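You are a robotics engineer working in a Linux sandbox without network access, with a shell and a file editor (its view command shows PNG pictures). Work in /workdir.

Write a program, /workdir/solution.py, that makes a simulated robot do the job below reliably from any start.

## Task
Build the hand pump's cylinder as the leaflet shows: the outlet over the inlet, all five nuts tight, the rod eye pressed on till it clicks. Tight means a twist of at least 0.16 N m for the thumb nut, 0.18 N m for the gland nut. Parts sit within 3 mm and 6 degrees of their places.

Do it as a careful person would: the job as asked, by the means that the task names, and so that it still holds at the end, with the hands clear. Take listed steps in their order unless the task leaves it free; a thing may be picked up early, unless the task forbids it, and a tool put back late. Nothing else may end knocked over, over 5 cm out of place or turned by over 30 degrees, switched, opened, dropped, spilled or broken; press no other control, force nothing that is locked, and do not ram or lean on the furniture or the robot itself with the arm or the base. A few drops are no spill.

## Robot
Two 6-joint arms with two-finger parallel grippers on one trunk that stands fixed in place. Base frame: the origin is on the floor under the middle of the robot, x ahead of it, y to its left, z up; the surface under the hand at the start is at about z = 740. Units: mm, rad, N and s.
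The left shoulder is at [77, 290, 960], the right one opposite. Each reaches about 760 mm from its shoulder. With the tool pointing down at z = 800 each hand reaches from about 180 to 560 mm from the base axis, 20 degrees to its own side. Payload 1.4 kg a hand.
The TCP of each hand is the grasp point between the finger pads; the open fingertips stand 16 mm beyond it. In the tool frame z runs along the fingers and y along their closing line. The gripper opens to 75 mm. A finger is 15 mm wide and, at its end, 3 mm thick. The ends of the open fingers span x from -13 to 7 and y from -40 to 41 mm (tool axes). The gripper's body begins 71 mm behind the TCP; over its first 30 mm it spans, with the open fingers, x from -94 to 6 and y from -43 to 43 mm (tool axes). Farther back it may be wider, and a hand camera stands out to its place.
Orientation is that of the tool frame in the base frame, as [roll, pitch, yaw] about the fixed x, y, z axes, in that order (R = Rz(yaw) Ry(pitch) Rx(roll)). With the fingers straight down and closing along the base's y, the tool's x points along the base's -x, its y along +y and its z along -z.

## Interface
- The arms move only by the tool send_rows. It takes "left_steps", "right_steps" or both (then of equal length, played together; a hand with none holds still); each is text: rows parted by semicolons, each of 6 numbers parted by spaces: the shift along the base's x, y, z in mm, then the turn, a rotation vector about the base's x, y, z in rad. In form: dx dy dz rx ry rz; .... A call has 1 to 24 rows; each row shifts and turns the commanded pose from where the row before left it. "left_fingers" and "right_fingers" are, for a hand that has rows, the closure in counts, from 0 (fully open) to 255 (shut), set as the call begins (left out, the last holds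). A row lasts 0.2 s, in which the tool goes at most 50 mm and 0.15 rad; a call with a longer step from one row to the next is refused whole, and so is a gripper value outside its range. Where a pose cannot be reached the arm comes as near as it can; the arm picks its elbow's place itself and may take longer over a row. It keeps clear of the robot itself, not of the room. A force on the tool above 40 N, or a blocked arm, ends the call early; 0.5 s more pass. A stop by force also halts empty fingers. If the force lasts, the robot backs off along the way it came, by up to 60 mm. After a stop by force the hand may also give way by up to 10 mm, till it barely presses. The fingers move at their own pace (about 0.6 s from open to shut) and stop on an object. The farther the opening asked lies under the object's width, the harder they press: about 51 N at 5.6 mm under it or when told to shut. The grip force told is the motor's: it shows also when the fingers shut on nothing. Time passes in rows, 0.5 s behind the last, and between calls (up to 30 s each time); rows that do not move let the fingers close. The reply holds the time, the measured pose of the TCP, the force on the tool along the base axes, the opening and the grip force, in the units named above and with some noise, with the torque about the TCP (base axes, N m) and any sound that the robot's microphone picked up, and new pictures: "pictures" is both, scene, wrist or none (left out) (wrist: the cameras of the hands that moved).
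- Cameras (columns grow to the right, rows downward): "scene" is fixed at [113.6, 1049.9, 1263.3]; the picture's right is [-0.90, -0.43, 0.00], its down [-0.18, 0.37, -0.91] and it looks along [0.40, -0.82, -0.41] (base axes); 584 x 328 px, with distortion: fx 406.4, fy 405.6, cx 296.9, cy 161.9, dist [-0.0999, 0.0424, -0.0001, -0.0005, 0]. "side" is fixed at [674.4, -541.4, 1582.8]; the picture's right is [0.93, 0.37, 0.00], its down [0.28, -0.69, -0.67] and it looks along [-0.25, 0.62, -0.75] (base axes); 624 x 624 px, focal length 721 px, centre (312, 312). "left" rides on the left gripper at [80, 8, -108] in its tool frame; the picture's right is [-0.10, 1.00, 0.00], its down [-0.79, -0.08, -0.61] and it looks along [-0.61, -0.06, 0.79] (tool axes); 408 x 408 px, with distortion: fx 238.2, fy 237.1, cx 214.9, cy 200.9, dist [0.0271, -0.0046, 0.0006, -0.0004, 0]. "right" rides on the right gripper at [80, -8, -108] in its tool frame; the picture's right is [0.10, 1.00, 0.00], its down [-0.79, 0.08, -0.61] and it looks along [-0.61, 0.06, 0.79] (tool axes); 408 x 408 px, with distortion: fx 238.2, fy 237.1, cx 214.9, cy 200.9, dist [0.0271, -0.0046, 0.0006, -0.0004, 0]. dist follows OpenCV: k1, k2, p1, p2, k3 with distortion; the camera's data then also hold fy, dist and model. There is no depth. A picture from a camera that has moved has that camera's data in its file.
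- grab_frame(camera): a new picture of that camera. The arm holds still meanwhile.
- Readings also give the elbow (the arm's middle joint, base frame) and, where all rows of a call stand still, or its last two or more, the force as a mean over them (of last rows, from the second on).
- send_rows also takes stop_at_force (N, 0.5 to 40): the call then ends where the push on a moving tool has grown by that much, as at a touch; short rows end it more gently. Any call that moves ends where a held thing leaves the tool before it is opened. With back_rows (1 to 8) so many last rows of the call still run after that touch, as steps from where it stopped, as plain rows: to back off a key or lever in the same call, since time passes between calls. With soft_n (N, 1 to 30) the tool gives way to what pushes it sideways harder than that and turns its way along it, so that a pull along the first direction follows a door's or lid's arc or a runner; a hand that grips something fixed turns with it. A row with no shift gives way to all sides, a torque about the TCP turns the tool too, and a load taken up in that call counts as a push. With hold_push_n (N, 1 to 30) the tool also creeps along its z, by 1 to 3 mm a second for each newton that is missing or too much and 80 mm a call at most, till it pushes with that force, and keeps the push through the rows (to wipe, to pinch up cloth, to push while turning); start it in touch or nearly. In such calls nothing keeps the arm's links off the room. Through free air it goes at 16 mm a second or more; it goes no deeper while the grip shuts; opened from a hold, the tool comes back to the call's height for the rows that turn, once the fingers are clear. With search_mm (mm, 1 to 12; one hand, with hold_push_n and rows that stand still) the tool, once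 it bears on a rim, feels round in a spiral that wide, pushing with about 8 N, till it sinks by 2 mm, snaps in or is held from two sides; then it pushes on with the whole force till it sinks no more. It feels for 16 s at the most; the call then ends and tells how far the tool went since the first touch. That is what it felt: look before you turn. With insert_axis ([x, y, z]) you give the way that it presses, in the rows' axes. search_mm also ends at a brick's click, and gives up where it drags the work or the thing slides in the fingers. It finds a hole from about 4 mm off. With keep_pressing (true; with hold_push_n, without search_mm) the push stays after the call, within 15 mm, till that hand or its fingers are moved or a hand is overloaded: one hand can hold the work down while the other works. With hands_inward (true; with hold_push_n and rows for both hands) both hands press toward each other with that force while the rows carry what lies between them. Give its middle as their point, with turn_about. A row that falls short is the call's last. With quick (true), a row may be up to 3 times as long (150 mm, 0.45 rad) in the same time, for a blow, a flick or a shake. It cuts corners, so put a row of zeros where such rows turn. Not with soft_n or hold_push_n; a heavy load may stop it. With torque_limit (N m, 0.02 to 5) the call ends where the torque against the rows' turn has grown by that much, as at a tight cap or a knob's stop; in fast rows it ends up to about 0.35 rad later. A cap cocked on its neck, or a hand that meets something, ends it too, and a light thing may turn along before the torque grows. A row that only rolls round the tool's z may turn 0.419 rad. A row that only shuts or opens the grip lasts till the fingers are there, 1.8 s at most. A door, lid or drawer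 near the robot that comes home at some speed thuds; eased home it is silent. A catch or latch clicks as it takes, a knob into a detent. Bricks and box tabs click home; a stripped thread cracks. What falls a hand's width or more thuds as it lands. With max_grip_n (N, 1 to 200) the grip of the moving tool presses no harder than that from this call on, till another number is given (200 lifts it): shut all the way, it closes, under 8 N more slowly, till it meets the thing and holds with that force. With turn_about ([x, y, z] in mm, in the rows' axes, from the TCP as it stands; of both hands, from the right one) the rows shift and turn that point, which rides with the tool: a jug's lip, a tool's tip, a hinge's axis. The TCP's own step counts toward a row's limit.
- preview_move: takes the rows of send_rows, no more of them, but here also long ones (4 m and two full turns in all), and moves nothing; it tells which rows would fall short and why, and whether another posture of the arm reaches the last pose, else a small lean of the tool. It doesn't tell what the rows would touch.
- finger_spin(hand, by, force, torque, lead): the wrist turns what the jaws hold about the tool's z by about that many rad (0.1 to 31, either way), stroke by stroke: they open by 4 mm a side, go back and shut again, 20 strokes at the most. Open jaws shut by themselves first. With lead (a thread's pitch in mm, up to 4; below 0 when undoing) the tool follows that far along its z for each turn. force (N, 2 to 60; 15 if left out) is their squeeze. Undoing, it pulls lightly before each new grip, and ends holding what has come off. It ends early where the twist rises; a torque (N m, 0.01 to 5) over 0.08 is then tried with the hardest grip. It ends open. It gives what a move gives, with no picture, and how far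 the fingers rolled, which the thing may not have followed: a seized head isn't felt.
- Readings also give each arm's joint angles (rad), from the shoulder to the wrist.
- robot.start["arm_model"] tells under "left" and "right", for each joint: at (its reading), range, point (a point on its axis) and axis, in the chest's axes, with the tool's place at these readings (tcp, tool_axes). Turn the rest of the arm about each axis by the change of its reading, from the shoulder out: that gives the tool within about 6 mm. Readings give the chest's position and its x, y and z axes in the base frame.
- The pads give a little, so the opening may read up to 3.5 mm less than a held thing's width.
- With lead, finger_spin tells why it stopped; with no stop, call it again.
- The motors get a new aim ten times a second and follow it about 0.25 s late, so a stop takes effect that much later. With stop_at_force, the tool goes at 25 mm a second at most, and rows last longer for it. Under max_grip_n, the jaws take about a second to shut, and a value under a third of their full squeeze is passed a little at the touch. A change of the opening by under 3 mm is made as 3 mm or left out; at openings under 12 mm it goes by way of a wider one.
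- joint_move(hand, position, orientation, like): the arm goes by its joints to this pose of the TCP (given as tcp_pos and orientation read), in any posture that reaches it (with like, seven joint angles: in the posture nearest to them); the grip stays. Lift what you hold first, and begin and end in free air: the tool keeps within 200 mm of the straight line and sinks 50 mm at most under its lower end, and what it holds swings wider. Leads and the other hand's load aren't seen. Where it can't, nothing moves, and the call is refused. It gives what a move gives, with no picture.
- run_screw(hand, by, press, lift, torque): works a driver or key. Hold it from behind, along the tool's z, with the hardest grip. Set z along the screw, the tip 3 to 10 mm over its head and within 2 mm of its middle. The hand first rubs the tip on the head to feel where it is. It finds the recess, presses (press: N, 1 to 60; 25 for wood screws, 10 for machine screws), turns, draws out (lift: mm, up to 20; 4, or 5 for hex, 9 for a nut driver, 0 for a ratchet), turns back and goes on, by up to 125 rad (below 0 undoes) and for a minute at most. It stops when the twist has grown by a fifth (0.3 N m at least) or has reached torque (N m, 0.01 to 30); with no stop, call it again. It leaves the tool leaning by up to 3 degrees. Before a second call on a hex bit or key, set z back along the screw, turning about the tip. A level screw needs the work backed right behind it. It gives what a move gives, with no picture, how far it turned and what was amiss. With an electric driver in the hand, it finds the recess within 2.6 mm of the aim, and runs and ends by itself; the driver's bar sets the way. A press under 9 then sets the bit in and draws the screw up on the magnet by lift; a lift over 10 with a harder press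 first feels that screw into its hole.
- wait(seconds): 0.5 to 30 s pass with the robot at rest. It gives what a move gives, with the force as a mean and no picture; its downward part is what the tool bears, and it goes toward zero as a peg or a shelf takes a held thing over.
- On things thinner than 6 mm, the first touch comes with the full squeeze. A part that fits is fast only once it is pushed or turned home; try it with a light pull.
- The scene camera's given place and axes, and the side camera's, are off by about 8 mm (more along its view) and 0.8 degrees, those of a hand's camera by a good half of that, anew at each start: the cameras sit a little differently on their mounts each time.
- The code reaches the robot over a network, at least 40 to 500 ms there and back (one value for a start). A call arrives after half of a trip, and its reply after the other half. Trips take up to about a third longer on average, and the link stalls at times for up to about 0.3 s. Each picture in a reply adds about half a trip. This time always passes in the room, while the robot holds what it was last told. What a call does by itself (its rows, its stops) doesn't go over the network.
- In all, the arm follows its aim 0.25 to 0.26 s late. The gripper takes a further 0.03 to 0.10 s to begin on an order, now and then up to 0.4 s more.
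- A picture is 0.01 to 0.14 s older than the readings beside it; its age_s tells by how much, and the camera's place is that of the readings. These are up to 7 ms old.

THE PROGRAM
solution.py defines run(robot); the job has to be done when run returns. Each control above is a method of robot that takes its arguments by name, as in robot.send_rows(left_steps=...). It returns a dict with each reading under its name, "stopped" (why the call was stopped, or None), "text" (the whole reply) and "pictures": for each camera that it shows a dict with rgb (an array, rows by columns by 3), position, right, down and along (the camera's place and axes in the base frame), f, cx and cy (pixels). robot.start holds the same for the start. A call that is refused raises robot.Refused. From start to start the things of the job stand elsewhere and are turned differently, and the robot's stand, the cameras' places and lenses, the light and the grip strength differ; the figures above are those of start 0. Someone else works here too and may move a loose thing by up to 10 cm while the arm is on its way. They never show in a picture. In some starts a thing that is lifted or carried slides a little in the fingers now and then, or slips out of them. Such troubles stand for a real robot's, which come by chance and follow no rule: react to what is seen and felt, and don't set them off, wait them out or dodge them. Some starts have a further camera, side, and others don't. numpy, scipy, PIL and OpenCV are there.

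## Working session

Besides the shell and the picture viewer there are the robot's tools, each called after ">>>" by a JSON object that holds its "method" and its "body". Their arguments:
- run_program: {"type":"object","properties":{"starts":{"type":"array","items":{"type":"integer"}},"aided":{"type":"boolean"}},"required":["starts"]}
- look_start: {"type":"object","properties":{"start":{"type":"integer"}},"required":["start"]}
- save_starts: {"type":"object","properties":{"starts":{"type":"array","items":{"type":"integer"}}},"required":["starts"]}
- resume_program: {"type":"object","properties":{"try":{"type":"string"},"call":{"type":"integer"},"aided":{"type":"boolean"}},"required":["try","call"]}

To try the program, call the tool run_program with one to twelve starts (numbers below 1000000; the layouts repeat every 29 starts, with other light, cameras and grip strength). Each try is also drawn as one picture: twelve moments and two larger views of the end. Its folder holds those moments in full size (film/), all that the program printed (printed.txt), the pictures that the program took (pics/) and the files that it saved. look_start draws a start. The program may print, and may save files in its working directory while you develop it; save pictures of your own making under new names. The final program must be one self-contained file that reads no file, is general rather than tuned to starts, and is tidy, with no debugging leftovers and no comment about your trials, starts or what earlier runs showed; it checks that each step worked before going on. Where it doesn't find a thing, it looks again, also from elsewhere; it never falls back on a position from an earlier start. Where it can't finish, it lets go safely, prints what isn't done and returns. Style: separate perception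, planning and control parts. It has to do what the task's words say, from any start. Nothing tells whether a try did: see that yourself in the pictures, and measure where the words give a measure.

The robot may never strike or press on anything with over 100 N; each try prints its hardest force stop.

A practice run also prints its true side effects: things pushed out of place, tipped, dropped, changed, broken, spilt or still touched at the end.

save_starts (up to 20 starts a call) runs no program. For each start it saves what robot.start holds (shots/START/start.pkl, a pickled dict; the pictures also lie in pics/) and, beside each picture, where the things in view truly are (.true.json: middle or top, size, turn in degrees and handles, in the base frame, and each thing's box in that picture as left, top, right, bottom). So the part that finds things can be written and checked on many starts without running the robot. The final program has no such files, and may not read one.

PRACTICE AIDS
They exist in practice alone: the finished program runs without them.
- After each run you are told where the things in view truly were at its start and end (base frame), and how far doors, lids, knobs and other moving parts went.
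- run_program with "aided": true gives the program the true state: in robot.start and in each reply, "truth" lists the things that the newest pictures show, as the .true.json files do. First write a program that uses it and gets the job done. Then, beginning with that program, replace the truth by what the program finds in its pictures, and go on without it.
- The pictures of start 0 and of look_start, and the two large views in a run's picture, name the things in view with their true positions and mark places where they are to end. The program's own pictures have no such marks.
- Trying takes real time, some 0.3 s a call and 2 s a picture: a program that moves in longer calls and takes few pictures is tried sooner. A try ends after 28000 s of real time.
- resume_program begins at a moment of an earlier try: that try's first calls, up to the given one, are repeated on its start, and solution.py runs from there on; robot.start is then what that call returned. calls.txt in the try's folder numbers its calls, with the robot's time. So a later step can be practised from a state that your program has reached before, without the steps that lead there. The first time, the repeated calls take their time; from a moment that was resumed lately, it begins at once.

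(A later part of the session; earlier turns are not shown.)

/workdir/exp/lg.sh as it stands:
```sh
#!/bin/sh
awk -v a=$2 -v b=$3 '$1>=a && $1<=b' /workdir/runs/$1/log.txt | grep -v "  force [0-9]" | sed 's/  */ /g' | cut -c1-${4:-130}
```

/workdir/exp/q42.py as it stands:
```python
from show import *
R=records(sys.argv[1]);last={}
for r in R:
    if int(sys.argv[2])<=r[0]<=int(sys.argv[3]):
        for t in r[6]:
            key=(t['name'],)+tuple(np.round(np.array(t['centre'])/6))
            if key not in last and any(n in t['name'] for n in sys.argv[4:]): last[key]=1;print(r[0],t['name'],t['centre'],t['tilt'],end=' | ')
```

```bash
cd /workdir && cat src/e_plan.py
```

```text
# ======================================================================================
# Planning: clearance, paths, viewpoints, grasps and the moves of parts
# ======================================================================================

MAIN = "left"  # the hand that builds; the other one hands parts on by way of the table

# How a part is taken: the point between the pads (y > 0: by its wall), its width there,
# how far the fingertips go past that point, and the squeeze. The foot is taken by a rod.
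Grip = namedtuple("Grip", "point width depth squeeze")
GRIPS = {
    "foot": Grip((0, 0, 150), 5.6, 9, 60),
    "ball": Grip((0, 0, 9.3), 19, 4.5, 25),
    "barrel seal": Grip((0, 25.7, 2), 5.4, 3.0, 15),
    "barrel": Grip((0, 0, 108), 54, 7, 45),
    "piston": Grip((0, 0, 135), 10, 10, 50),
    "disc": Grip((0, 0, 2), 38, 3.0, 12),
    "head": Grip((0, 0, 28.5), 20, 8, 60),
    "thumb nut": Grip((0, 0, 9.5), 22, 5.5, 35),
    "gland seal": Grip((0, 0, 2.5), 20, 2.5, 12),
    "gland nut": Grip((0, 0, 10), 29, 6.5, 35),
    "buffer": Grip((0, 0, 5.5), 24, 3.5, 18),
    "eye": Grip((0, 0, 8.5), 18, 6, 50),
    "lump": Grip((0, 0, 9), 32, 5, 20),
}
AZIMUTHS = np.radians(np.arange(-180, 180, 10.0))
SLANTS = np.radians([0, 10, -10, 20, -20, 30, -30, 38, 45, 50, 57, -57, 70, -70, 80, 90, -90,
                     110, -110, 122, -122, 135, -135])
WAIST_SLANTS = np.radians([-50, -70, -90, 70, 90, 110, 122, 135])  # a lying piston can also be taken near its body
STAND = [block((-200, 182), (-450, 450), (0, 874)), block((-200, 107), (-160, 160), (0, 965))] + [
    Tube(74, -200, 40, frame=pose(arm_base(hand))) for hand in SIDE]
PARK = {hand: pose(arm_base(hand) + [188, 69 * side, 10], tool_axes(0.35 * side)) for hand, side in SIDE.items()}
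JOINT_MARGIN = 0.035  # kept from the limits, for the commands that lead the joints
TRAVEL_MARGIN, HOVER, LANE, MOVE_PRICE = 12.0, 32.0, 76.0, 1.5

# A pose for a part, reached from so far above. Slant prices the fingers' angle to the part's axis;
# by the angle rock the part may be tipped as it is let go.
Goal = namedtuple("Goal", "pose rise price slant rock", defaults=(HOVER, 0.0, 0.0, 0.0))
Holds = namedtuple("Holds", "cost tools opening")  # each by slant and azimuth
Grasp = namedtuple("Grasp", "hand start hold opening rise")  # the part's pose: start as it lies, hold in the tool


class Mishap(Exception):
    """A step cannot be planned or did not work."""


def release_opening(kind):
    """How far the fingers open in the pump; with the ball they are between two rods."""
    return GRIPS[kind].width + (4 if kind == "ball" else 7)


def link_spheres(hand, q):
    """Spheres along the arm's links and round the wrist's motor, for each row of joint angles."""
    points, spins, _ = chain(hand, q)
    elbow, fore, wrist = (points[..., k, None, :] for k in (2, 3, 4))
    centres = np.concatenate([elbow + np.linspace(0, 1, 6)[:, None] * (fore - elbow), (fore + wrist) / 2,
                              wrist + np.array([[0], [50], [80]]) * SIDE[hand] * spins[..., 4, None, :]], -2)
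    return centres, np.full(centres.shape[-2], 44.0)


def robot_distance(hand, centres, radii):
    """The least distance of spheres from the trunk and from the other arm, which is parked."""
    links = link_spheres(OTHER[hand], joints_for(OTHER[hand], PARK[OTHER[hand]]))[0]
    palm = apply(PARK[OTHER[hand]], [[0, 0, -10], [-44, 0, -70], [40, 0, -115], [-44, 0, -140]])
    gaps = norm(centres[..., None, :] - np.vstack([links, palm])).min(-1) - 85
    trunk = np.min([part.distance(centres.reshape(-1, 3)) for part in STAND], 0).reshape(gaps.shape)
    return (np.minimum(gaps, trunk) - radii).min(-1)


def own_distance(hand, q):
    """How far the hand's camera and fingertips stay from their own upper arm."""
    points, _, T = chain(hand, q)
    upper = points[:, None, 1] + np.linspace(0, 1, 6)[:, None] * (points[:, None, 2] - points[:, None, 1])
    return norm(apply(T, [[83, 0, -116], [0, 0, 0]])[:, :, None] - upper[:, None]).min((1, 2)) - 72


def sweep(a, b):
    """About how far the hand goes between two sets of joint angles."""
    return abs(b - a) @ [500, 450, 400, 250, 220, 70]


def lane_distance(points, start, ends):
    """How near level points come to the lines from a start to each of the ends."""
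    way, offsets = (ends - start)[..., None, :2], (points - start)[:, :2]
    length = norm(way) + 1e-6
    gone = np.clip((offsets * way).sum(-1) / length, np.minimum(25, length), length)
    return norm(offsets - way * (gone / length)[..., None])


class Paths:
    """Where an arm can be, and how it gets there. Like all planning it moves nothing."""

    def __init__(self, world):
        self.world, self.random = world, np.random.default_rng(1)

    def joints(self, hand, T):
        return self.world.arms[hand].joints(T)

    def obstacle_distance(self, points, skip):
        distance = np.min([points[:, 2] - TABLE] + [solid.distance(points) for solid in self.world.fixtures], 0)
        x, y, z = points.T.copy()
        for thing in self.world.things:
            if thing not in skip and thing.carrier not in skip:
                T = self.world.pose_of(thing)
                extent = apply(T, thing.surface)
                low, high = extent.min(0) - 60, extent.max(0) + [60, 60, 25 + 35 * (extent[:, 2].max() > TABLE + 60)]
                near = np.flatnonzero((z < high[2]) & (x > low[0]) & (x < high[0]) & (y > low[1]) & (y < high[1]))
                if len(near):
                    local = apply(inverse(T), points[near])
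                    distance[near] = np.min([distance[near]] + [s.distance(local) for s in thing.shapes], 0)
        return distance

    def clearance(self, hand, q, width, skip=(), carried=None):
        """For each row of joint angles, how far hand, arm and carried points stay from all else.

        The fingertips may come close to what lies under them.
        """
        q = np.atleast_2d(q)
        if len(q) > 100:
            return np.concatenate([self.clearance(hand, half, width, skip, carried) for half in np.array_split(q, 2)])
        if not len(q):
            return np.zeros(0)
        spheres, tools = hand_spheres(hand, round(width)), self.world.arms[hand].tool(q)
        skip = list(skip) + self.world.held_by(hand)
        if carried is not None:
            spheres = np.vstack([spheres, np.c_[carried, np.zeros(len(carried))]])
        links, link_radii = link_spheres(hand, q)
        centres = np.concatenate([apply(tools, spheres[:, :3]), links], 1)
        radii = np.r_[spheres[:, 3], link_radii]
        gaps = self.obstacle_distance(centres.reshape(-1, 3), skip).reshape(len(q), -1) - radii
        tips = np.flatnonzero(spheres[:, 2] > 5)
        raised = self.obstacle_distance(centres[:, tips].reshape(-1, 3) + 9 * EZ, skip).reshape(len(q), -1)
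        gaps[:, tips] = np.where(gaps[:, tips] > 0.2, raised, gaps[:, tips] - 0.2)
        coarse = np.r_[0, np.flatnonzero(radii > 15), np.flatnonzero(radii == 6)[::5]]
        return np.min([gaps.min(1), robot_distance(hand, centres[:, coarse], radii[coarse]), own_distance(hand, q)], 0)

    def route(self, hand, start, goal, widths, lowest=TABLE, margin=TRAVEL_MARGIN):
        """Joint angles to pass through, clear of everything at each of the openings; loads stay over the table."""
        held, model = self.world.held_by(hand), self.world.arms[hand]
        carried = apply(held[0].local, held[0].surface) if held else None

        def clearance(q):
            return np.min([self.clearance(hand, q, width, carried=carried) for width in widths], 0)

        ends = np.minimum(clearance([start, goal]) - 1, margin)
        lowest = min(lowest, model.tool(np.array([start, goal]))[:, 2, 3].min()) - 8

        def is_clear(a, b):
            q = a + np.linspace(0, 1, 2 + int(sweep(a, b) / 18))[:, None] * (b - a)
            needed = np.minimum(np.minimum(ends[0] + 0.05 * sweep(start, q), ends[1] + 0.05 * sweep(goal, q)), margin)
            return (model.tool(q)[:, 2, 3] > lowest).all() and (clearance(q) >= needed).all()

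        nodes, known = np.array([start, goal]), {}
        for scatter in (0.0, 0.12, 0.25, 0.4, 0.6):
            if scatter:
                t = self.random.choice([0, 0, 0.3, 0.5, 0.7, 1, 1], (80, 1))
                new = start + t * (goal - start) + scatter * self.random.normal([0, -0.8, 0, 0, 0, 0], 0.7, (80, 6))
                new = np.vstack([self.joints(hand, shifted(model.tool(nodes[:2]), 250 * scatter * EZ)), new])
                new = new[joint_room(new) > JOINT_MARGIN]
                if held and scatter < 0.5:
                    new = new[self.world.room_at(origin(model.tool(new))) > 30]
                nodes = np.vstack([nodes, new[clearance(new) > margin + 4][:20]])
            lengths = sweep(nodes[:, None], nodes[None]) + 40
            for _ in range(70):
                for (i, j), clear in known.items():
                    lengths[i, j] = lengths[j, i] = lengths[i, j] if clear else np.inf
                before = shortest_path(lengths, indices=1, return_predecessors=True)[1]
                if before[0] < 0:
                    break
                order = [0]
                while order[-1] != 1:
                    order.append(before[order[-1]])
                for leg in zip(order, order[1:]):
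                    if leg not in known:
                        known[leg] = is_clear(*nodes[list(leg)])
                    if not known[leg]:
                        break
                else:
                    return nodes[order]
        if margin > 5:
            return self.route(hand, start, goal, widths, lowest, 5.0)
        raise Mishap(f"no clear path for the {hand} arm")

    def viewpoint(self, point, eyes, hands, lowest, slope=0.6, distance=200.0):
        """The hand and joint angles for a look at a point: at about this slope, and not from where the eyes were."""
        turns = np.array(list(itertools.product(np.arange(-1.6, 1.7, 0.4), np.arange(-0.6, 1.0, 0.2), (-0.4, 0, 0.4))))
        spots = np.array([[30, 0, 60], [20, 0, 100], [5, 0, 140], [-50, 0, 130], [-20, 0, 200], [-90, 0, 200],
                          [-60, 0, 280], [-170, 0, 260]], float)  # where the point lies in the tool frame
        options = []
        for hand in hands:
            yaw = heading(hand, point)
            R = about(about(EZ, yaw) @ EX, turns[:, 2]) @ tool_axes(yaw, turns[:, 1], turns[:, 0])
            tools = (pose(point, R)[:, None] @ pose(-spots)).reshape(-1, 4, 4)
            q, rays = self.joints(hand, tools), origin(tools @ self.world.arms[hand].mount()) - point
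            cost = (abs(norm(rays) - distance) / 70 + 2.5 * abs(np.arccos(unit(rays)[:, 2]) - slope)
                    + sweep(self.world.readings[hand].joints, q) / 700
                    + sum(3 * np.exp(-(norm(unit(rays) - unit(eye - point)) / 0.45) ** 2) for eye in eyes))
            able = (joint_room(q) > JOINT_MARGIN) & (tools[:, 2, 3] > lowest) & (rays[:, 2] + point[2] > lowest)
            options += [(cost[i], hand, q[i], point + rays[i]) for i in np.flatnonzero(able)]
        hidden = []
        for _, hand, q, eye in sorted(options, key=lambda option: option[0])[:400]:
            if self.clearance(hand, q, 75)[0] > 20:
                if not self.world.screened(point, eye):
                    return hand, q
                hidden.append((hand, q))
        if hidden:
            return hidden[0]
        raise Mishap("no place to look from")


class Planner(Paths):
    """Which part goes where next, and how it is held."""

    def __init__(self, world):
        super().__init__(world)
        self.site = None  # where the foot is still to go

    def columns(self, hand, tools, rise):
        """The joint angles on the way straight down to each tool pose, and the cost of these postures."""
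        q = self.joints(hand, shifted(tools[..., None, :, :], np.array([0, 0.15, 0.45, 1])[:, None] * rise * EZ))
        room = joint_room(q).min(-1)
        cost = 3 * np.exp(-abs(room) / 0.06) + 0.6 * abs(q[..., 0, 4] - np.pi / 2) + 0.2 * abs(q[..., 0, 5])
        return q, np.where(room > JOINT_MARGIN, cost + 10 * np.maximum(0.9 - q[..., 0, 2], 0), np.inf)

    def crowding(self, hand, q, width, skip):
        """The cost of how near each such way down comes to other things."""
        gap = self.clearance(hand, q[:, 0], width, skip)
        for level in range(1, q.shape[1]):
            gap[gap > 1.5] = np.minimum(gap[gap > 1.5], self.clearance(hand, q[gap > 1.5, level], width, skip))
        return np.where(gap > 1.5, 6 * np.exp(-abs(gap) / 3.5), np.inf)

    def holds(self, hand, kind, goal, skip):
        """The ways to hold a part that is at a goal. Of a round part only the best at each slant is sought."""
        grip, T = GRIPS[kind], goal.pose
        level = np.arctan2(T[2, 1], T[2, 0]) if abs(T[2, 2]) < 0.99 else 0.0
        azimuth, slant = np.meshgrid(AZIMUTHS + level, np.r_[SLANTS, WAIST_SLANTS if kind == "piston" else []])
        waist, lying = np.arange(len(slant))[:, None] >= len(SLANTS), abs(T[2, 2]) < 0.5
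        R = axes(T) @ tool_axes(azimuth, slant)
        points = apply(T, about(EZ, azimuth) @ np.array(grip.point, float) - 80 * waist[..., None] * EZ)
        pitch = np.arctan2(-R[..., 2, 0], -R[..., 2, 2])
        R = R @ about(EY, np.clip(pitch - np.clip(pitch, -0.52, 0.77), -goal.rock, goal.rock))
        down, lean = np.maximum(-R[..., 2, 2], 0.01), abs(R[..., 2, 1])
        along = -0.5 - np.clip(R[..., 2, 0] / 0.5, -1, 1) * (4 if grip.depth < 4 else 1.5)
        corner = np.minimum(*((x - along) * R[..., 2, 0] for x in FINGER[0, 1:3]))
        floor = T[2, 3] + HEAD_PLATE if kind == "head" else self.world.floor_under(points)
        depth = np.minimum(grip.depth, (points[..., 2] + corner - floor - 0.8) / down)
        tools = pose(points, R) @ pose(np.stack([-along, 0 * along, depth - 16], -1))
        q, posture = self.columns(hand, tools, goal.rise)
        posture += 0.8 * (1 - down) + 3 * lean + goal.slant * slant ** 2
        lowest = (apply(tools, [[83, 0, -116], [-88, 0, -55], [-58, 0, -40]])[..., 2] - [22, 9, 6]).min(-1)
        square = lean < (0.7 if lying and kind in LARGE else 0.36)
        needed = (lean >= 0.36) * (grip.width + 4 + 2 * depth * lean) / np.sqrt(1.001 - lean ** 2)  # to pass the part
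        pending = np.isfinite(posture) & (down > 0.1) & square & (depth > 0) & (lowest > TABLE) & (lying | ~waist)
        cost, opening, batch = np.full(posture.shape, np.inf), np.zeros(posture.shape), 1
        while pending.any():
            now = pending & (np.argsort(np.argsort(np.where(pending, posture, np.inf))) < batch)
            pending &= ~now
            for spare, price in ((20, 0.0), (14, 0.3), (7, 1.0))[kind in SEALS:]:
                now &= (cost > posture + price) & (grip.width + spare > needed)
                new = posture[now] + price + self.crowding(hand, q[now], grip.width + spare, skip)
                opening[now] = np.where(new < cost[now], grip.width + spare, opening[now])
                cost[now] = np.minimum(new, cost[now])
            if kind not in KEYED:
                pending &= posture < cost.min(1, keepdims=True) - 0.5
            batch *= 4
        return Holds(cost, tools, opening)

    def resting_goal(self, kind, T, price=0.0, rock=0.0):
        """A pose on the table, reached from above the part's top."""
        top = apply(T, SURFACE[kind])[:, 2].max() - apply(T, GRIPS[kind].point)[2]
        return Goal(T, max(HOVER, top + GRIPS[kind].depth + 14), price, rock=rock * (kind not in LARGE))

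    def free_places(self, thing, hand, radius, count, reach=390):
        """Places for a part, clear of all else and of the foot's way, that suit this hand and the main one."""
        world, places = self.world, GRID[::6, ::6].reshape(-1, 3)
        others = np.vstack([apply(world.pose_of(other), other.surface) for other in world.things
                            if other is not thing and other.kind != "board"] + [world.shunned]
                           + [solid.surface(10.0) for solid in world.fixtures])
        foot = origin(world.the("foot").local)
        pump = foot if self.site is None else self.site
        gap = np.min([KDTree(others[:, :2]).query(places[:, :2])[0], abs(world.off_board(places)) + 8,
                      world.room_at(places) - 20, lane_distance(places, foot, pump) - LANE], 0) - radius
        tall = KDTree(np.vstack([others[others[:, 2] > TABLE + 60], pump + ROD_PLACES])[:, :2]).query(places[:, :2])[0]
        shadow = lane_distance(pump[None], arm_base(MAIN), places)[:, 0]
        cost = (sum(((reach_of(name, places) - reach) / 90) ** 2 for name in {hand, MAIN})
                + 3 * np.exp(-abs(gap) / 20) + 10 * np.exp(-tall / 45) + 6 * np.exp(-shadow / 50)
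                + 2 * np.exp((250 - places[:, 0]) / 30) + norm(places - world.middle_of(thing)) / 500)
        cost[gap < 15], found = np.inf, []
        while len(found) < count and np.isfinite(cost.min()):
            found.append(places[cost.argmin()])
            cost[norm(places - found[-1]) < 55] = np.inf
        return found

    def stopovers(self, thing, hands, tilt):
        """Goals on the table for a part with its axis at this angle, in degrees, to the vertical."""
        kind, lying = thing.kind, 0 < tilt < 180
        turns = np.arange(0, 360, 45 if lying else 90 if kind in KEYED else 360)
        radius = norm((SURFACE[kind] - MIDDLE[kind]) * [1, 1, lying]).max()
        places = [place for hand in hands for reach in ((440, 520) if tilt else (390,))
                  for place in self.free_places(thing, hand, radius, 1 if lying else 2 if kind in KEYED else 4, reach)]
        return [self.resting_goal(kind, self.world.resting(kind, R, place), tilt / 30, 0.22) for place in places
                for R in about(EZ, np.radians(turns)) @ about(EY, np.radians(tilt))]

    def refuges(self, thing, hand):
        """Goals for putting a held part down: as it can rest, or else as it is turned now."""
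        R = axes(self.world.pose_of(thing))
        return [goal for tilt in RESTS.get(thing.kind, (0,)) for goal in self.stopovers(thing, [hand], tilt)] + [
            self.resting_goal(thing.kind, self.world.resting(thing.kind, R, place), 20.0)
            for place in self.free_places(thing, hand, norm(thing.surface - MIDDLE[thing.kind]).max(), 3)]

    def next_move(self, thing, goals=(), skip=()):
        """The first move on the cheapest way to the goals, or, without goals, out of the way.

        Gives the grasp, and the stopover on the table if the part cannot go there at once.
        """
        kind, T, skip = thing.kind, self.world.pose_of(thing), [thing, *skip]
        flipped = end_for_end(kind, T)
        starts = [self.resting_goal(kind, S) for S in [T] + [flipped] * int(kind in TWO_WAY and tilt_of(T) > 0.5)]
        nodes, holds, costs = [], [], []

        def include(new, hands):
            for node in new:
                nodes.append(node)
                holds.append({hand: self.holds(hand, kind, node, skip) for hand in hands})
                never = holds[-1][MAIN].cost + np.inf
                cost = np.array([holds[-1][hand].cost if hand in hands else never for hand in SIDE])
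                if kind == "ball" and new is goals:
                    cost[:] = cost.min((1, 2), keepdims=True)
                costs.append(cost if kind in KEYED else cost.min(2, keepdims=True))

        include(starts, SIDE)
        include(goals, [MAIN])
        takers = [hand for hand in SIDE if any(np.isfinite(found[hand].cost).any() for found in holds[:len(starts)])]
        best, fixed = (np.inf,), len(nodes)
        for stage, tilt in enumerate((None,) + RESTS.get(kind, (0,)) if takers else ()):
            if tilt is not None:
                include(self.stopovers(thing, takers, tilt), {MAIN, *takers})
            flat = np.array(costs).reshape(len(nodes), -1)
            legs = np.array([(row + flat).min(1) for row in flat]) + MOVE_PRICE * (2 if kind == "ball" else 1)
            to_go = np.array([node.price + (0 if goals else found[MAIN].cost.min())
                              for node, found in zip(nodes, holds)])
            to_go[:len(starts)] = to_go[fixed if goals else len(nodes):] = np.inf
            for _ in range(3 if goals else 0):
                to_go[fixed:] = np.minimum(to_go, (legs + to_go).min(1))[fixed:]
            total = (legs + to_go)[:len(starts)]
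            best = total.min(), *np.unravel_index(total.argmin(), total.shape)
            if best[0] < 4.5 + 7 * stage:
                break
        if not np.isfinite(best[0]):
            raise Mishap(f"no way to move the {kind}")
        _, start, end = best
        both = np.array([holds[start][hand].cost for hand in SIDE]) + costs[end]
        side, *way = np.unravel_index(both.argmin(), both.shape)
        hand, way = list(SIDE)[side], tuple(way)
        found, S = holds[start][hand], starts[start].pose
        self.dbg = best[0], np.degrees(np.r_[SLANTS, WAIST_SLANTS + 0.004][way[0]]), found.cost[way]
        grasp = Grasp(hand, S, inverse(found.tools[way]) @ S, found.opening[way], starts[start].rise)
        return grasp, nodes[end] if end >= fixed else None

    def placing(self, hand, thing, goals):
        """The best of the goals for a part as it is held now, turned and tipped as suits the arm."""
        kind, best = thing.kind, (np.inf, None)
        for goal in goals:
            spins = np.zeros(1) if kind in KEYED or 0.5 < tilt_of(goal.pose) < 2.6 else np.radians(np.arange(0, 360, 5))
            rolls = np.zeros(1) if kind in KEYED or len(spins) > 1 else AZIMUTHS
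            level = pose(origin(goal.pose), about(EZ, spins) @ axes(goal.pose) @ about(EZ, rolls))
            for share in (0, 1, -1, 0.85, -0.85, 0.5, -0.5) if goal.rock else (0,):
                price = goal.price + 0.7 * abs(share)
                if price < best[0]:
                    tipped = about(thing.local[1, :3], share * goal.rock)
                    poses = level @ pose(MIDDLE[kind], tipped) @ pose(-MIDDLE[kind])
                    cost = price + self.placing_cost(hand, thing, poses @ inverse(thing.local), goal.rise)
                    if cost.min() < best[0]:
                        best = cost.min(), goal._replace(pose=poses[cost.argmin()])
        if best[1] is None:
            raise Mishap(f"the {kind} cannot be placed as it is held")
        self.dbg = best[0]
        return best[1]

    def placing_cost(self, hand, thing, tools, rise):
        """The cost of coming down to each tool pose with a part, or as near to it as the fingertips allow."""
        tips = apply(tools, [[FINGER[0, 1], 0, 16], [FINGER[0, 2], 0, 16]])
        lift = np.maximum(3, 2 + (self.world.floor_under(tips) - tips[..., 2]).max(-1))
        q, cost = self.columns(hand, shifted(tools, lift[:, None] * EZ), rise - 3)
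        able, widths = np.isfinite(cost), (GRIPS[thing.kind].width - 2, release_opening(thing.kind))
        cost[able] += np.maximum(*(self.crowding(hand, q[able], width, [thing]) for width in widths))
        return cost

    def taking_cost(self, thing, skip=()):
        goal = self.resting_goal(thing.kind, self.world.pose_of(thing))
        return min(self.holds(hand, thing.kind, goal, [thing, *skip]).cost.min() for hand in SIDE)

    def raking(self, thing):
        """How the shut fingers lie on a far part's top edge, and the way by which they draw it nearer."""
        points, middle = apply(thing.local, thing.surface), self.world.middle_of(thing)
        hand = min(SIDE, key=lambda hand: reach_of(hand, middle))
        yaw = heading(hand, middle)
        outward = about(EZ, yaw) @ EX
        edge = points[(points @ (0.5 * outward + EZ)).argmax()] - middle
        tip = middle + (edge @ outward + 5) * outward + (edge[2] - 1) * EZ
        pitch, roll = np.radians(np.mgrid[46:68:2, -90:91:180]).reshape(2, -1)
        tools = pose(tip, tool_axes(yaw, pitch, roll)) @ pose([2, 0, -16])
        way, cost = (660 - reach_of(hand, middle)) * outward, np.zeros(len(tools))
        for shift in (0 * way, way):
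            q, posture = self.columns(hand, shifted(tools, shift), 25)
            cost += posture
            cost[np.isfinite(cost)] += self.crowding(hand, q[np.isfinite(cost)], 0, [thing])
        if not np.isfinite(cost.min()):
            raise Mishap(f"the {thing.kind} is out of reach")
        return Grasp(hand, thing.local, inverse(tools[cost.argmin()]) @ thing.local, 0, 25), way

    def site_cost(self, places):
        """How ill a place suits the building: it must be on the table, and the arm must reach high over it."""
        r, room = reach_of(MAIN, places), self.world.room_at(places)
        cost = (((r - 315) / 30) ** 4 + (np.maximum(85 - room, 0) / 16) ** 2 + 3 * np.exp((250 - places[..., 0]) / 15)
                + 3 * np.maximum(-0.45 - heading(MAIN, places), 0))
        return np.where((room > 38) & (r < 385), cost, np.inf)

    def choose_site(self):
        """Sets where the foot is to go, if anywhere; gives the parts in its way, the easiest first."""
        world, start = self.world, origin(self.world.the("foot").local)
        places = GRID[::3, ::3].reshape(-1, 3)
        places = places[self.site_cost(places) < 40]
        lanes = start + np.linspace(0.3, 1, 8)[:, None, None] * (places - start)
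        places = places[(world.off_board(lanes) > LANE).all(0)]
        cost, blocked, prices = self.site_cost(places) + norm(places - start) / 100 + 4, {}, {}
        for solid in world.fixtures:
            cost[solid.distance(places) < 150] = np.inf
        for thing in world.loose():
            points = apply(thing.local, thing.surface)
            shadow = places + 45 * unit((places - arm_base(MAIN)) * [1, 1, 0])
            blocked[thing] = ((lane_distance(points, start, places).min(1) < LANE)
                              | (norm((shadow - world.middle_of(thing))[:, :2]) < 105))
            if blocked[thing].any():
                prices[thing] = min(self.taking_cost(thing), 25) + (4 if thing.kind in LARGE else 2.5)
                cost += prices[thing] * blocked[thing]
        if not len(places) or cost.min() >= self.site_cost(start):
            self.site = None
            return []
        self.site = places[cost.argmin()]
        return sorted((thing for thing in blocked if blocked[thing][cost.argmin()]), key=prices.get)

    def towing_grasp(self):
        """The grasp of a leading rod by which the foot is drawn to its site."""
        foot, best = self.world.the("foot"), (np.inf, None)
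        way = (self.site - origin(foot.local)) * [1, 1, 0]
        for place in ROD_PLACES:
            trailing = 1 - unit(axes(foot.local) @ place) @ unit(way)
            if trailing < 0.9:
                rod = foot.local @ pose(place)
                here = self.holds(MAIN, "foot", Goal(rod, 42.0, slant=1.5), [])
                cost = here.cost + self.holds(MAIN, "foot", Goal(shifted(rod, way), 42.0), [foot]).cost + 6 * trailing
                at = np.unravel_index(cost.argmin(), cost.shape)
                if cost[at] < best[0]:
                    self.dbg = cost[at], np.degrees(SLANTS[at[0]]), trailing
                    hold = inverse(here.tools[at]) @ foot.local
                    best = cost[at], Grasp(MAIN, foot.local, hold, here.opening[at], 42.0)
        if best[1] is None:
            raise Mishap("no way to move the foot")
        return best[1]

    def seat_goals(self, kind, place):
        """Where a part may be let go in the pump; one that is dropped in goes as low as the rods allow."""
        seat, foot = SEATS[kind], self.world.the("foot").local
        heights = np.linspace(seat.release, 140, 6) if kind in DROPPED else [seat.release]
        rock = 0.95 * (kind == "ball")
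        return [Goal(foot @ pose(place + z * EZ), seat.above - z, (z - seat.release) / 6, seat.slant, rock)
                for z in heights]
```

```bash
cd /workdir/exp && cat k5.py && ./lg.sh 043_start36 124 215 130
```

```text
"""drops parts on purpose and lets the builder recover"""
from full import *
import full
INV={v:k for k,v in NAME.items()}
KINDS=['thumb nut','ball','gland nut','piston','eye','disc','thumb nut','barrel','buffer','gland seal','head','barrel seal','thumb nut']
class GiveUp(BaseException): pass
def hook(job):
    W=job.world;spy=SPY[0];seed=int(abs(spy.start['left_tcp_pos'][1])*10);R=np.random.default_rng(seed);S={'armed':None,'n':0,'notes':[]};out=[]
    def say(*a):
        log('!!',*a);S['notes'].append(str(a[0]))
        if len(S['notes'])>6 or spy.n-S['n']>230: raise GiveUp
    lib.print=say
    carry=job.carry
    def dropping(thing,goals):
        if S['armed']!=thing.kind: return carry(thing,goals)
        S['armed']=None;arm=job.arms[thing.carrier];h=arm.hand
        if R.random()<.65:
            goal=job.planner.placing(h,thing,goals);q=job.planner.joints(h,shifted(goal.pose,goal.rise*EZ)@inverse(thing.local))
            path=paced(h,job.planner.route(h,arm.joints(),q,{round(arm.width)}),38.);arm.drive(path[:min(R.integers(3,9),max(1,len(path)-5))])
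        for _ in range(5):
            q=job.planner.joints(h,arm.tool()@pose(R=turn(R.normal(0,[.1,.3,0])*(.4 if thing.kind in LARGE else 1))))
            if joint_room(q)>.05 and job.planner.clearance(h,q,arm.width,carried=apply(thing.local,thing.surface))[0]>10: arm.drive(paced(h,[arm.joints(),q],20.));break
        S['z']=apply(W.pose_of(thing),thing.surface)[:,2].min()-740;S['n']=spy.n;S['notes']=[];S['at']=W.middle_of(thing);log('DROP',thing.kind,S['at'],S['z'])
        arm.set_grip(arm.width+8);arm.set_grip(0);job.lose(thing,'DROPPED')
    job.carry=dropping
    def test(kind):
        place=ROD_PLACES[0]*(kind=='thumb nut')
        for _ in range(8):
            mine=lambda:[t for t in W.loose() if t.kind==kind and all(norm(W.middle_of(t)-o)>15 for o in S['others'])]
            if not mine(): job.search()
            if not mine(): raise Mishap('none found')
            thing=mine()[0]
            if 'at' in S: S.setdefault('tilt',int(np.degrees(tilt_of(thing.local))))
            if job.move(thing,job.planner.seat_goals(kind,place)): break
        else: raise Mishap('not brought')
        if S['armed']: dropping(thing,job.planner.seat_goals(kind,place)) if kind!='ball' else dropping(thing,job.planner.refuges(thing,MAIN))
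        if kind!='ball': job.planner.placing(MAIN,thing,job.planner.seat_goals(kind,place))
        m=W.middle_of(thing);T=[t for k,P,t in spy.truth if k==kind];t=T and min(T,key=lambda t:norm(m-t['centre']));e=np.degrees(tilt_of(W.pose_of(thing)))
        S['end']='?' if not t else 'WRONG' if norm(m-t['centre'])>28 else '' if kind=='ball' or min(abs(t['tilt']-e),abs(180-t['tilt']-e)+99*(kind not in TWO_WAY))<8 else f"TILT{t['tilt']}/{e:.0f}"
        S['used']=spy.n-S['n'];return thing
    k=R.integers(13)
    try:
      while spy.n<900:
        k+=1;kind=KINDS[k%13];things=[t for t in W.loose() if t.kind==kind]
        if not things: continue
        things.pop(R.integers(len(things)));S.clear();S.update(armed=kind,n=spy.n,notes=[],others=[W.middle_of(t) for t in things]);log('=====',kind);n0=spy.n
        try:
            thing=job.attempt(test,kind);res=f"{S['used']}{S['end']}"+(f" m{len(S['notes'])-1}" if len(S['notes'])>1 else '');S['n']=spy.n;S['notes']=[]
            try: job.put(thing,job.planner.refuges(thing,MAIN))
            except Mishap as e: log('afterwards',e);job.attempt(lambda:None)
        except (GiveUp,Mishap):
            res='FAIL '+S['notes'][-1][:40];log('FAIL');job.last_seen=None;S['n']=spy.n;S['notes']=[]
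            if job.missing_large() or W.held_by('left') or W.held_by('right'): out.append(f'{kind}@{n0} {res}');break
            for miss in W.missing(): W.place(W.add(miss,pose(),0,0),pose([-3000,0,-3000]),0,0,0,W.the('foot'))
        out.append(f"{kind}@{n0} h{S.get('z',0):.0f} t{S.get('tilt')}: {res}")
    finally: print('; '.join(out))
def go(robot,**k): full.go(robot,hook=hook,**k)
 124 ===== head
 124 move head left [ 1.99 10. 0.16] from [417.86 312.29 739.94] 0 to None
 125 hover head ((0.8), (2.3), 317)
 127 miss [-0.55 1.27 0.02] 0
 128 width 20.0
 129 held ((0.86), (1.1), 341) [-0.47 0.12 -0.05 -0.01 0. -0. ] 20.0
 131 DROP head [431.86 213.96 928.45] 166.55
 132 [132] heard: thud
 133 !! the head DROPPED.
 137 large head 0.24 [574. 182. 740.]
 139 move head left [ 2.55 20. 0.11] from [573.11 177.46 740.86] 0 to None
 140 hover head ((0.48), (12.8), 292)
 143 miss [10.04 -0.33 13.24] 0
 146 miss [-8.95 -0.57 -3.12] 17.7
 150 miss [ 9.96 -0.59 13.28] 0
 154 surprise [ -3. 34. 17. -63. -10. -7.] [-3.6, -0.4, 10.6]
 154 miss [-11.21 1.21 13.77] 0
 158 surprise [ -1. 29. 24. -44. -11. 4.] [-0.1, 0.3, 12.1]
 158 miss [ 2.08 0.83 13.8 ] 0
 162 miss [ 1.1 -5.1 9.25] 0
 166 surprise [ -3. 29. 24. -59. -7. 4.] [-3.0, -1.3, 10.5]
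 166 miss [-3.16 3.37 13.42] 0
 170 surprise [ -1. 26. 29. -56. -8. -3.] [-2.0, 0.3, 11.1]
 170 miss [ 0.72 1.02 13.48] 0
 174 surprise [ -2. 24. 15. -32. -3. -1.] [-2.9, 0.2, 7.1]
 174 miss [ 0.91 -1.32 9.76] 0
 178 surprise [ -3. 32. 18. -47. -7. -6.] [-2.7, 0.2, 10.1]
 178 miss [-0.85 0.55 13.74] 0
 179 !! the head cannot be reached as it seemed.
 183 large head 0.22 [582. 180. 740.]
 185 move head left [ 2.64 20. 0.51] from [581.09 180.8 740.73] 0 to None
 186 hover head ((0.5), (6.2), 308)
 189 surprise [ 2. 11. 27. -31. 25. -7.] [1.7, 1.2, 9.6]
 189 miss [ 0.2 -3.7 12.3] 0
 193 surprise [ 0. 22. 28. -53. 16. 2.] [0.2, 0.4, 9.2]
 193 miss [-1.38 -1.03 12.3 ] 0
 197 miss [3.54 1.86 8.83] 0
 201 surprise [ 0. 31. 12. -45. 13. -7.] [-1.9, 1.1, 8.8]
 201 miss [-4.66 -1.32 12.4 ] 0
 205 surprise [ -1. 29. 13. -41. 14. -8.] [-3.7, 2.3, 10.1]
 205 miss [-0.42 -0.91 12.07] 0
 209 surprise [ 4. 27. 21. -64. 21. -9.] [-0.6, 1.1, 10.8]
 209 miss [-5.5 4.08 11.8 ] 0
 212 miss [ 7.56 -0.32 -6.02] 17.7
```

```bash
cd /workdir && cat src/f_control.py
```

```text
# ======================================================================================
# Control: moving a soft arm whose joints stick
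# ======================================================================================

STIFFNESS = np.array([80.0, 80.0, 80.0, 40.0, 10.0, 10.0])  # N m per rad between command and reading
SHAKE = np.array([0.009, 0.012, 0.014, 0.017, 0.018, 0.017])  # just enough to free each unloaded joint


def load_friction(hand, q):
    """By how much more each joint trails its command because of the weight that it bears."""
    return abs(gravity_torque(hand, q)) * [0, 0.15, 0.16, 0.2, 0.1, 0] / STIFFNESS


def read_pose(reply, hand):
    return pose(reply[hand + "_tcp_pos"], Rotation.from_euler("xyz", reply[hand + "_orientation"]).as_matrix())


def row_lengths(hand, q, speed, spin):
    """How many rows each step of a joint path takes at so many mm and rad a row."""
    T = forward(hand, q)
    turns = turn_vector(axes(T[1:]) @ np.swapaxes(axes(T[:-1]), -1, -2))
    return np.maximum(norm(np.diff(origin(T), axis=0)) / speed, norm(turns) / spin)


def paced(hand, corners, speed, spin=0.125):
    """One set of joint angles a row along a path, easing out at its end."""
    q = np.vstack([np.linspace(a, b, 6, endpoint=False) for a, b in zip(corners, corners[1:])] + [corners[-1]])
    done = np.r_[0, np.cumsum(np.maximum(row_lengths(hand, q, speed, spin), norm(np.diff(q, axis=0)) / 0.2) + 1e-9)]
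    left, step = [0.0], min(1.0, 2.5 / speed)
    while left[-1] + step < done[-1]:
        left.append(left[-1] + step)
        step = min(1.0, 2.5 * step)
    return np.stack([np.interp(done[-1] - np.array(left[::-1]), done, joint) for joint in q.T], -1)


class Arm:
    """Drives one arm. Each command leads the wanted joint angles by the friction learnt so far."""

    def __init__(self, robot, world, hand, adrift):
        self.robot, self.world, self.hand, self.model = robot, world, hand, world.arms[hand]
        self.adrift = adrift  # the hands whose commanded pose the robot has changed; both arms share it
        self.lead = np.array([[-6, -8, -8, -12, -13, -13], [6, 3, 5, 12, 13, 13]]) / 1000
        self.way, self.aim, self.view = np.ones(6), read_pose(robot.start, hand), None
        self.fits, self.heard = {}, ""
        self.take(robot.start)

    def take(self, reply):
        measured = read_pose(reply, self.hand)
        if "commanded pose is now the measured" in reply.get("text", ""):
            self.aim = measured
            self.adrift.update(SIDE)
        q = joints_for(self.hand, measured, 1.0)
        self.lag = self.command() - q
        self.reply, self.width = reply, reply[self.hand + "_grip_width"]
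        reading = Reading(q, np.tanh(self.lag / 0.005), self.width)
        self.world.note(self.hand, reading)
        if self.hand in (reply.get("pictures") or {}):
            self.view = View(self.hand, reply["pictures"][self.hand], reading)
            self.fits = self.world.observe(self.view)
        self.heard += "".join(line for line in reply.get("text", "").splitlines() if "heard" in line)

    def sees(self, thing):
        """Whether the last picture shows a thing; of the ball in its seat there is only the glint."""
        if thing.kind == "ball" and isinstance(thing.carrier, Thing):
            top = apply(thing.carrier.local, square(4, 0.5) + 40 * EZ)
            return self.world.shows(self.view, top.mean(0)) and self.view.glint(
                self.view.pixels(self.world.camera_of(self.view), top)) > 0.05
        return is_good(self.fits.get(thing), thing.kind)

    def tool(self):
        return self.world.pose_of(self.hand)

    def joints(self):
        reading = self.world.readings[self.hand]
        return reading.joints + self.model.values[self.model.BACKLASH] * reading.slack

    def command(self):
        return joints_for(self.hand, self.aim, 1.0)

    def send(self, commands, opening=None, look=False, **options):
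        """Sends joint commands, one a row; gives why the robot stopped, if it did."""
        commands = np.clip(commands, JOINT_LOW, JOINT_HIGH)
        commands[:, 2] = np.maximum(commands[:, 2], 0.3)
        poses, stride = [self.aim], 3 if options.get("quick") else 1
        for T in forward(self.hand, commands):
            step = motion_between(poses[-1], T)
            count = 1 + int(max(norm(step[:3]) / 49, norm(step[3:]) / 0.148) / stride)
            poses += list(nudged(poses[-1], np.arange(1, count + 1)[:, None] / count * step))
        if opening is not None:
            options[self.hand + "_fingers"] = int(np.clip(round(255 * (1 - opening / 75)), 0, 255))
        for first in range(1, len(poses), 24):
            rows, aim = [], self.aim
            for T in poses[first:first + 24]:
                step = motion_between(aim, T)  # the robot keeps 0.1 mm and 0.01 degree of each step
                step = np.r_[step[:3].round(1), np.radians(np.degrees(step[3:]).round(2))]
                rows.append(" ".join(f"{value:.7f}" for value in step))
                aim = nudged(aim, step)
            pictures = "wrist" if look and first + 24 >= len(poses) else "none"
            reply = self.robot.send_rows(**{self.hand + "_steps": ";".join(rows)}, pictures=pictures, **options)
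            self.aim = aim
            self.take(reply)
            stopped = reply["stopped"]
            if "out of reach" in reply["text"] or "force" in (stopped or ""):
                self.hold_here()
                stopped = stopped or "out of reach"
            if stopped:
                if look:
                    self.take(self.robot.send_rows(**{self.hand + "_steps": "0 0 0 0 0 0"}, pictures="wrist"))
                return stopped
        return None

    def hold_here(self):
        """Makes the measured pose the commanded one, after the robot has changed that by itself."""
        here = read_pose(self.reply, self.hand)
        with contextlib.suppress(self.robot.Refused):
            reply = self.robot.joint_move(hand=self.hand, position=list(origin(here)),
                                          orientation=list(self.reply[self.hand + "_orientation"]))
            self.aim = here
            self.take(reply)
            self.adrift.discard(self.hand)

    def led(self, path):
        """The commands for a joint path, and how far each joint has run since it last reversed."""
        way, furthest, run, commands = self.way, self.joints(), np.zeros(6), []
        for q in path:
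            ahead = (q - furthest) * way
            reverses = ahead < -0.002
            run = np.where(reverses, -ahead, run + np.maximum(ahead, 0))
            way, furthest = np.where(reverses, -way, way), np.where(reverses | (ahead > 0), q, furthest)
            lead = np.where(way > 0, self.lead[1], self.lead[0]) + way * load_friction(self.hand, q)
            commands.append(q + lead - self.model.values[self.model.BACKLASH] * way)
        self.way = way
        return np.array(commands), run

    def drive(self, path, free=True, look=False, force=0.0, **options):
        """Runs along a joint path, bearing down with a force. On a free way it learns the friction."""
        if self.hand in self.adrift:
            self.hold_here()
        commands, run = self.led(path)
        commands -= force * jacobian(self.hand, path[-1])[2] / 1000 / STIFFNESS
        stopped = self.send(np.vstack([commands] + [commands[-1:]] * int(look)), look=look, **options)
        side, joint = (self.way > 0).astype(int), np.arange(6)
        surprise = self.lag - self.lead[side, joint] - self.way * load_friction(self.hand, path[-1])
        if free and not stopped and abs(surprise).max() < 0.025:
            self.lead[side, joint] += 0.3 * np.clip(surprise, -0.008, 0.008) * (run > 0.012)
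        elif free:  #DBG
            log("    surprise", (surprise * 1000).round(), self.reply[self.hand + "_force"])
        return stopped

    def reachable(self, poses):
        """The joint angles for a row of poses; at a joint's limit the tool leans instead."""
        q = self.model.joints(np.asarray(poses))
        for k in np.flatnonzero(joint_room(q) < 0.005):
            q[k] = self.model.nearest_joints(poses[k], q[k - 1] if k else self.joints())
        return q

    def straight(self, T):
        motion = motion_between(self.tool(), T)
        steps = np.linspace(0, 1, 2 + int(norm(motion[:3]) / 8 + norm(motion[3:]) / 0.08))
        return self.reachable(nudged(self.tool(), steps[:, None] * motion))

    def line(self, T, speed=12.0, **options):
        return self.drive(paced(self.hand, self.straight(T), speed), **options)

    def rise(self, height, speed=12.0, **options):
        return self.line(shifted(self.tool(), height * EZ), speed, **options)

    def poise(self, T, onward, **options):
        """Comes to a pose with each joint already running the way that the move onward needs."""
        q, ahead = self.reachable([T, onward])
        ahead = ahead - q
        way = np.where(abs(ahead) > 0.006, np.sign(ahead), [1, 1, -1, 1, 1, 1])
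        run_up = way * [0.013, 0.016, 0.016, 0.02, 0.024, 0.02]
        return self.drive(q - np.array([1, 1, 0.6, 0.25, 0])[:, None] * run_up, **options)

    def set_grip(self, opening, squeeze=None, look=False):
        options = {} if squeeze is None else {"max_grip_n": squeeze}
        self.send(self.command()[None], opening, look, **options)

    def press(self, poses, force, shake=0.0, **options):
        """Commands poses, one a row, with a force added, and shakes the joints so that they yield."""
        q = self.reachable(poses)
        push = jacobian(self.hand, q[-1])[:3].T @ force / 1000 / STIFFNESS
        swing = (-1.0) ** np.arange(len(q))[:, None] * np.minimum(1, np.arange(len(q))[::-1] / 3)[:, None]
        self.way = np.where(push != 0, np.sign(push), self.way)
        swing = shake * swing * (SHAKE + load_friction(self.hand, q)) * [1, 1, -1, 1, 1, 1]
        return self.send(q + push + self.lead.mean(0) + swing, **options)
```

```bash
cd /workdir/exp && export OMP_NUM_THREADS=1 && python q42.py 043_start36 124 215 head | head; python q42.py 043_start38 846 950 head | head; python q42.py 043_start41 481 560 head | head; ./lg.sh 043_start38 846 880 130; ./lg.sh 043_start41 481 515 130; python show.py 043_start36 137 140:head 186:head
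```

```text
124 cylinder head [414.0, 295.0, 757.0] 0 | 129 cylinder head [411.0, 297.0, 785.0] 1 | 134 cylinder head [560.0, 164.0, 757.0] 180 | 143 cylinder head [565.0, 163.0, 761.0] 165 | 153 cylinder head [565.0, 166.0, 758.0] 180 | 174 cylinder head [568.0, 167.0, 758.0] 177 | 846 cylinder head [332.0, 502.0, 757.0] 0 | 851 cylinder head [329.0, 500.0, 785.0] 1 | 856 cylinder head [327.0, 513.0, 757.0] 180 | 482 cylinder head [375.0, 263.0, 757.0] 0 | 486 cylinder head [369.0, 262.0, 784.0] 2 | 491 cylinder head [490.0, 234.0, 757.0] 180 |  846 ===== head
 846 move head left [ 1.89 10. 0.11] from [319.09 502.71 740.02] 0 to None
 847 hover head ((0.74), (1.3), 306)
 849 miss [-0.02 -0.4 0.4 ] 0
 850 width 20.1
 851 held ((0.86), (0.9), 311) [ 0.19 -0.14 0.39 0. 0. -0.01] 20.1
 853 DROP head [401.82 452.44 898.25] 131.02
 854 [854] heard: thud
 855 !! the head DROPPED.
 859 large head 0.23 [338. 516. 740.]
 861 move head left [ 2.46 10. 0.44] from [336.03 522.05 740.39] 0 to None
 863 hover head ((0.36), (9.8), 257)
 863 !! the head is not where it was.
 867 large head 0.21 [342. 518. 740.]
 869 move head left [ 2.46 10. 0.43] from [339.38 515.86 740.71] 0 to None
 871 hover head ((0.53), (5.3), 294)
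 873 surprise [ -1. 29. 13. -36. -14. -4.] [-1.7, -1.6, 9.9]
 873 miss [-0.51 2.61 12.03] 0
 876 surprise [ 0. 45. 18. -50. -8. -2.] [-1.6, -2.4, 12.7]
 876 miss [ 1.62 1.25 11.7 ] 0
 879 surprise [ -2. 45. 17. -49. -13. -3.] [-2.1, -2.0, 14.3]
 879 miss [ 0.58 -0.06 11.71] 0
 481 !! the gland seal cannot be reached as it seemed.
 481 FAIL
 481 ===== head
 481 move head left [ 2.25 10. 0.38] from [386.93 268.9 739.92] 0 to None
 482 hover head ((0.78), (1.0), 271)
 484 miss [-0.93 0.34 0.57] 0
 485 width 19.8
 486 held ((0.78), (0.6), 272) [-0.5 0.04 -0.08 0. 0. -0. ] 19.8
 488 DROP head [396.52 262.28 905.76] 145.68
 489 [489] heard: thud
 490 !! the head DROPPED.
 494 large head 0.27 [492. 240. 740.]
```

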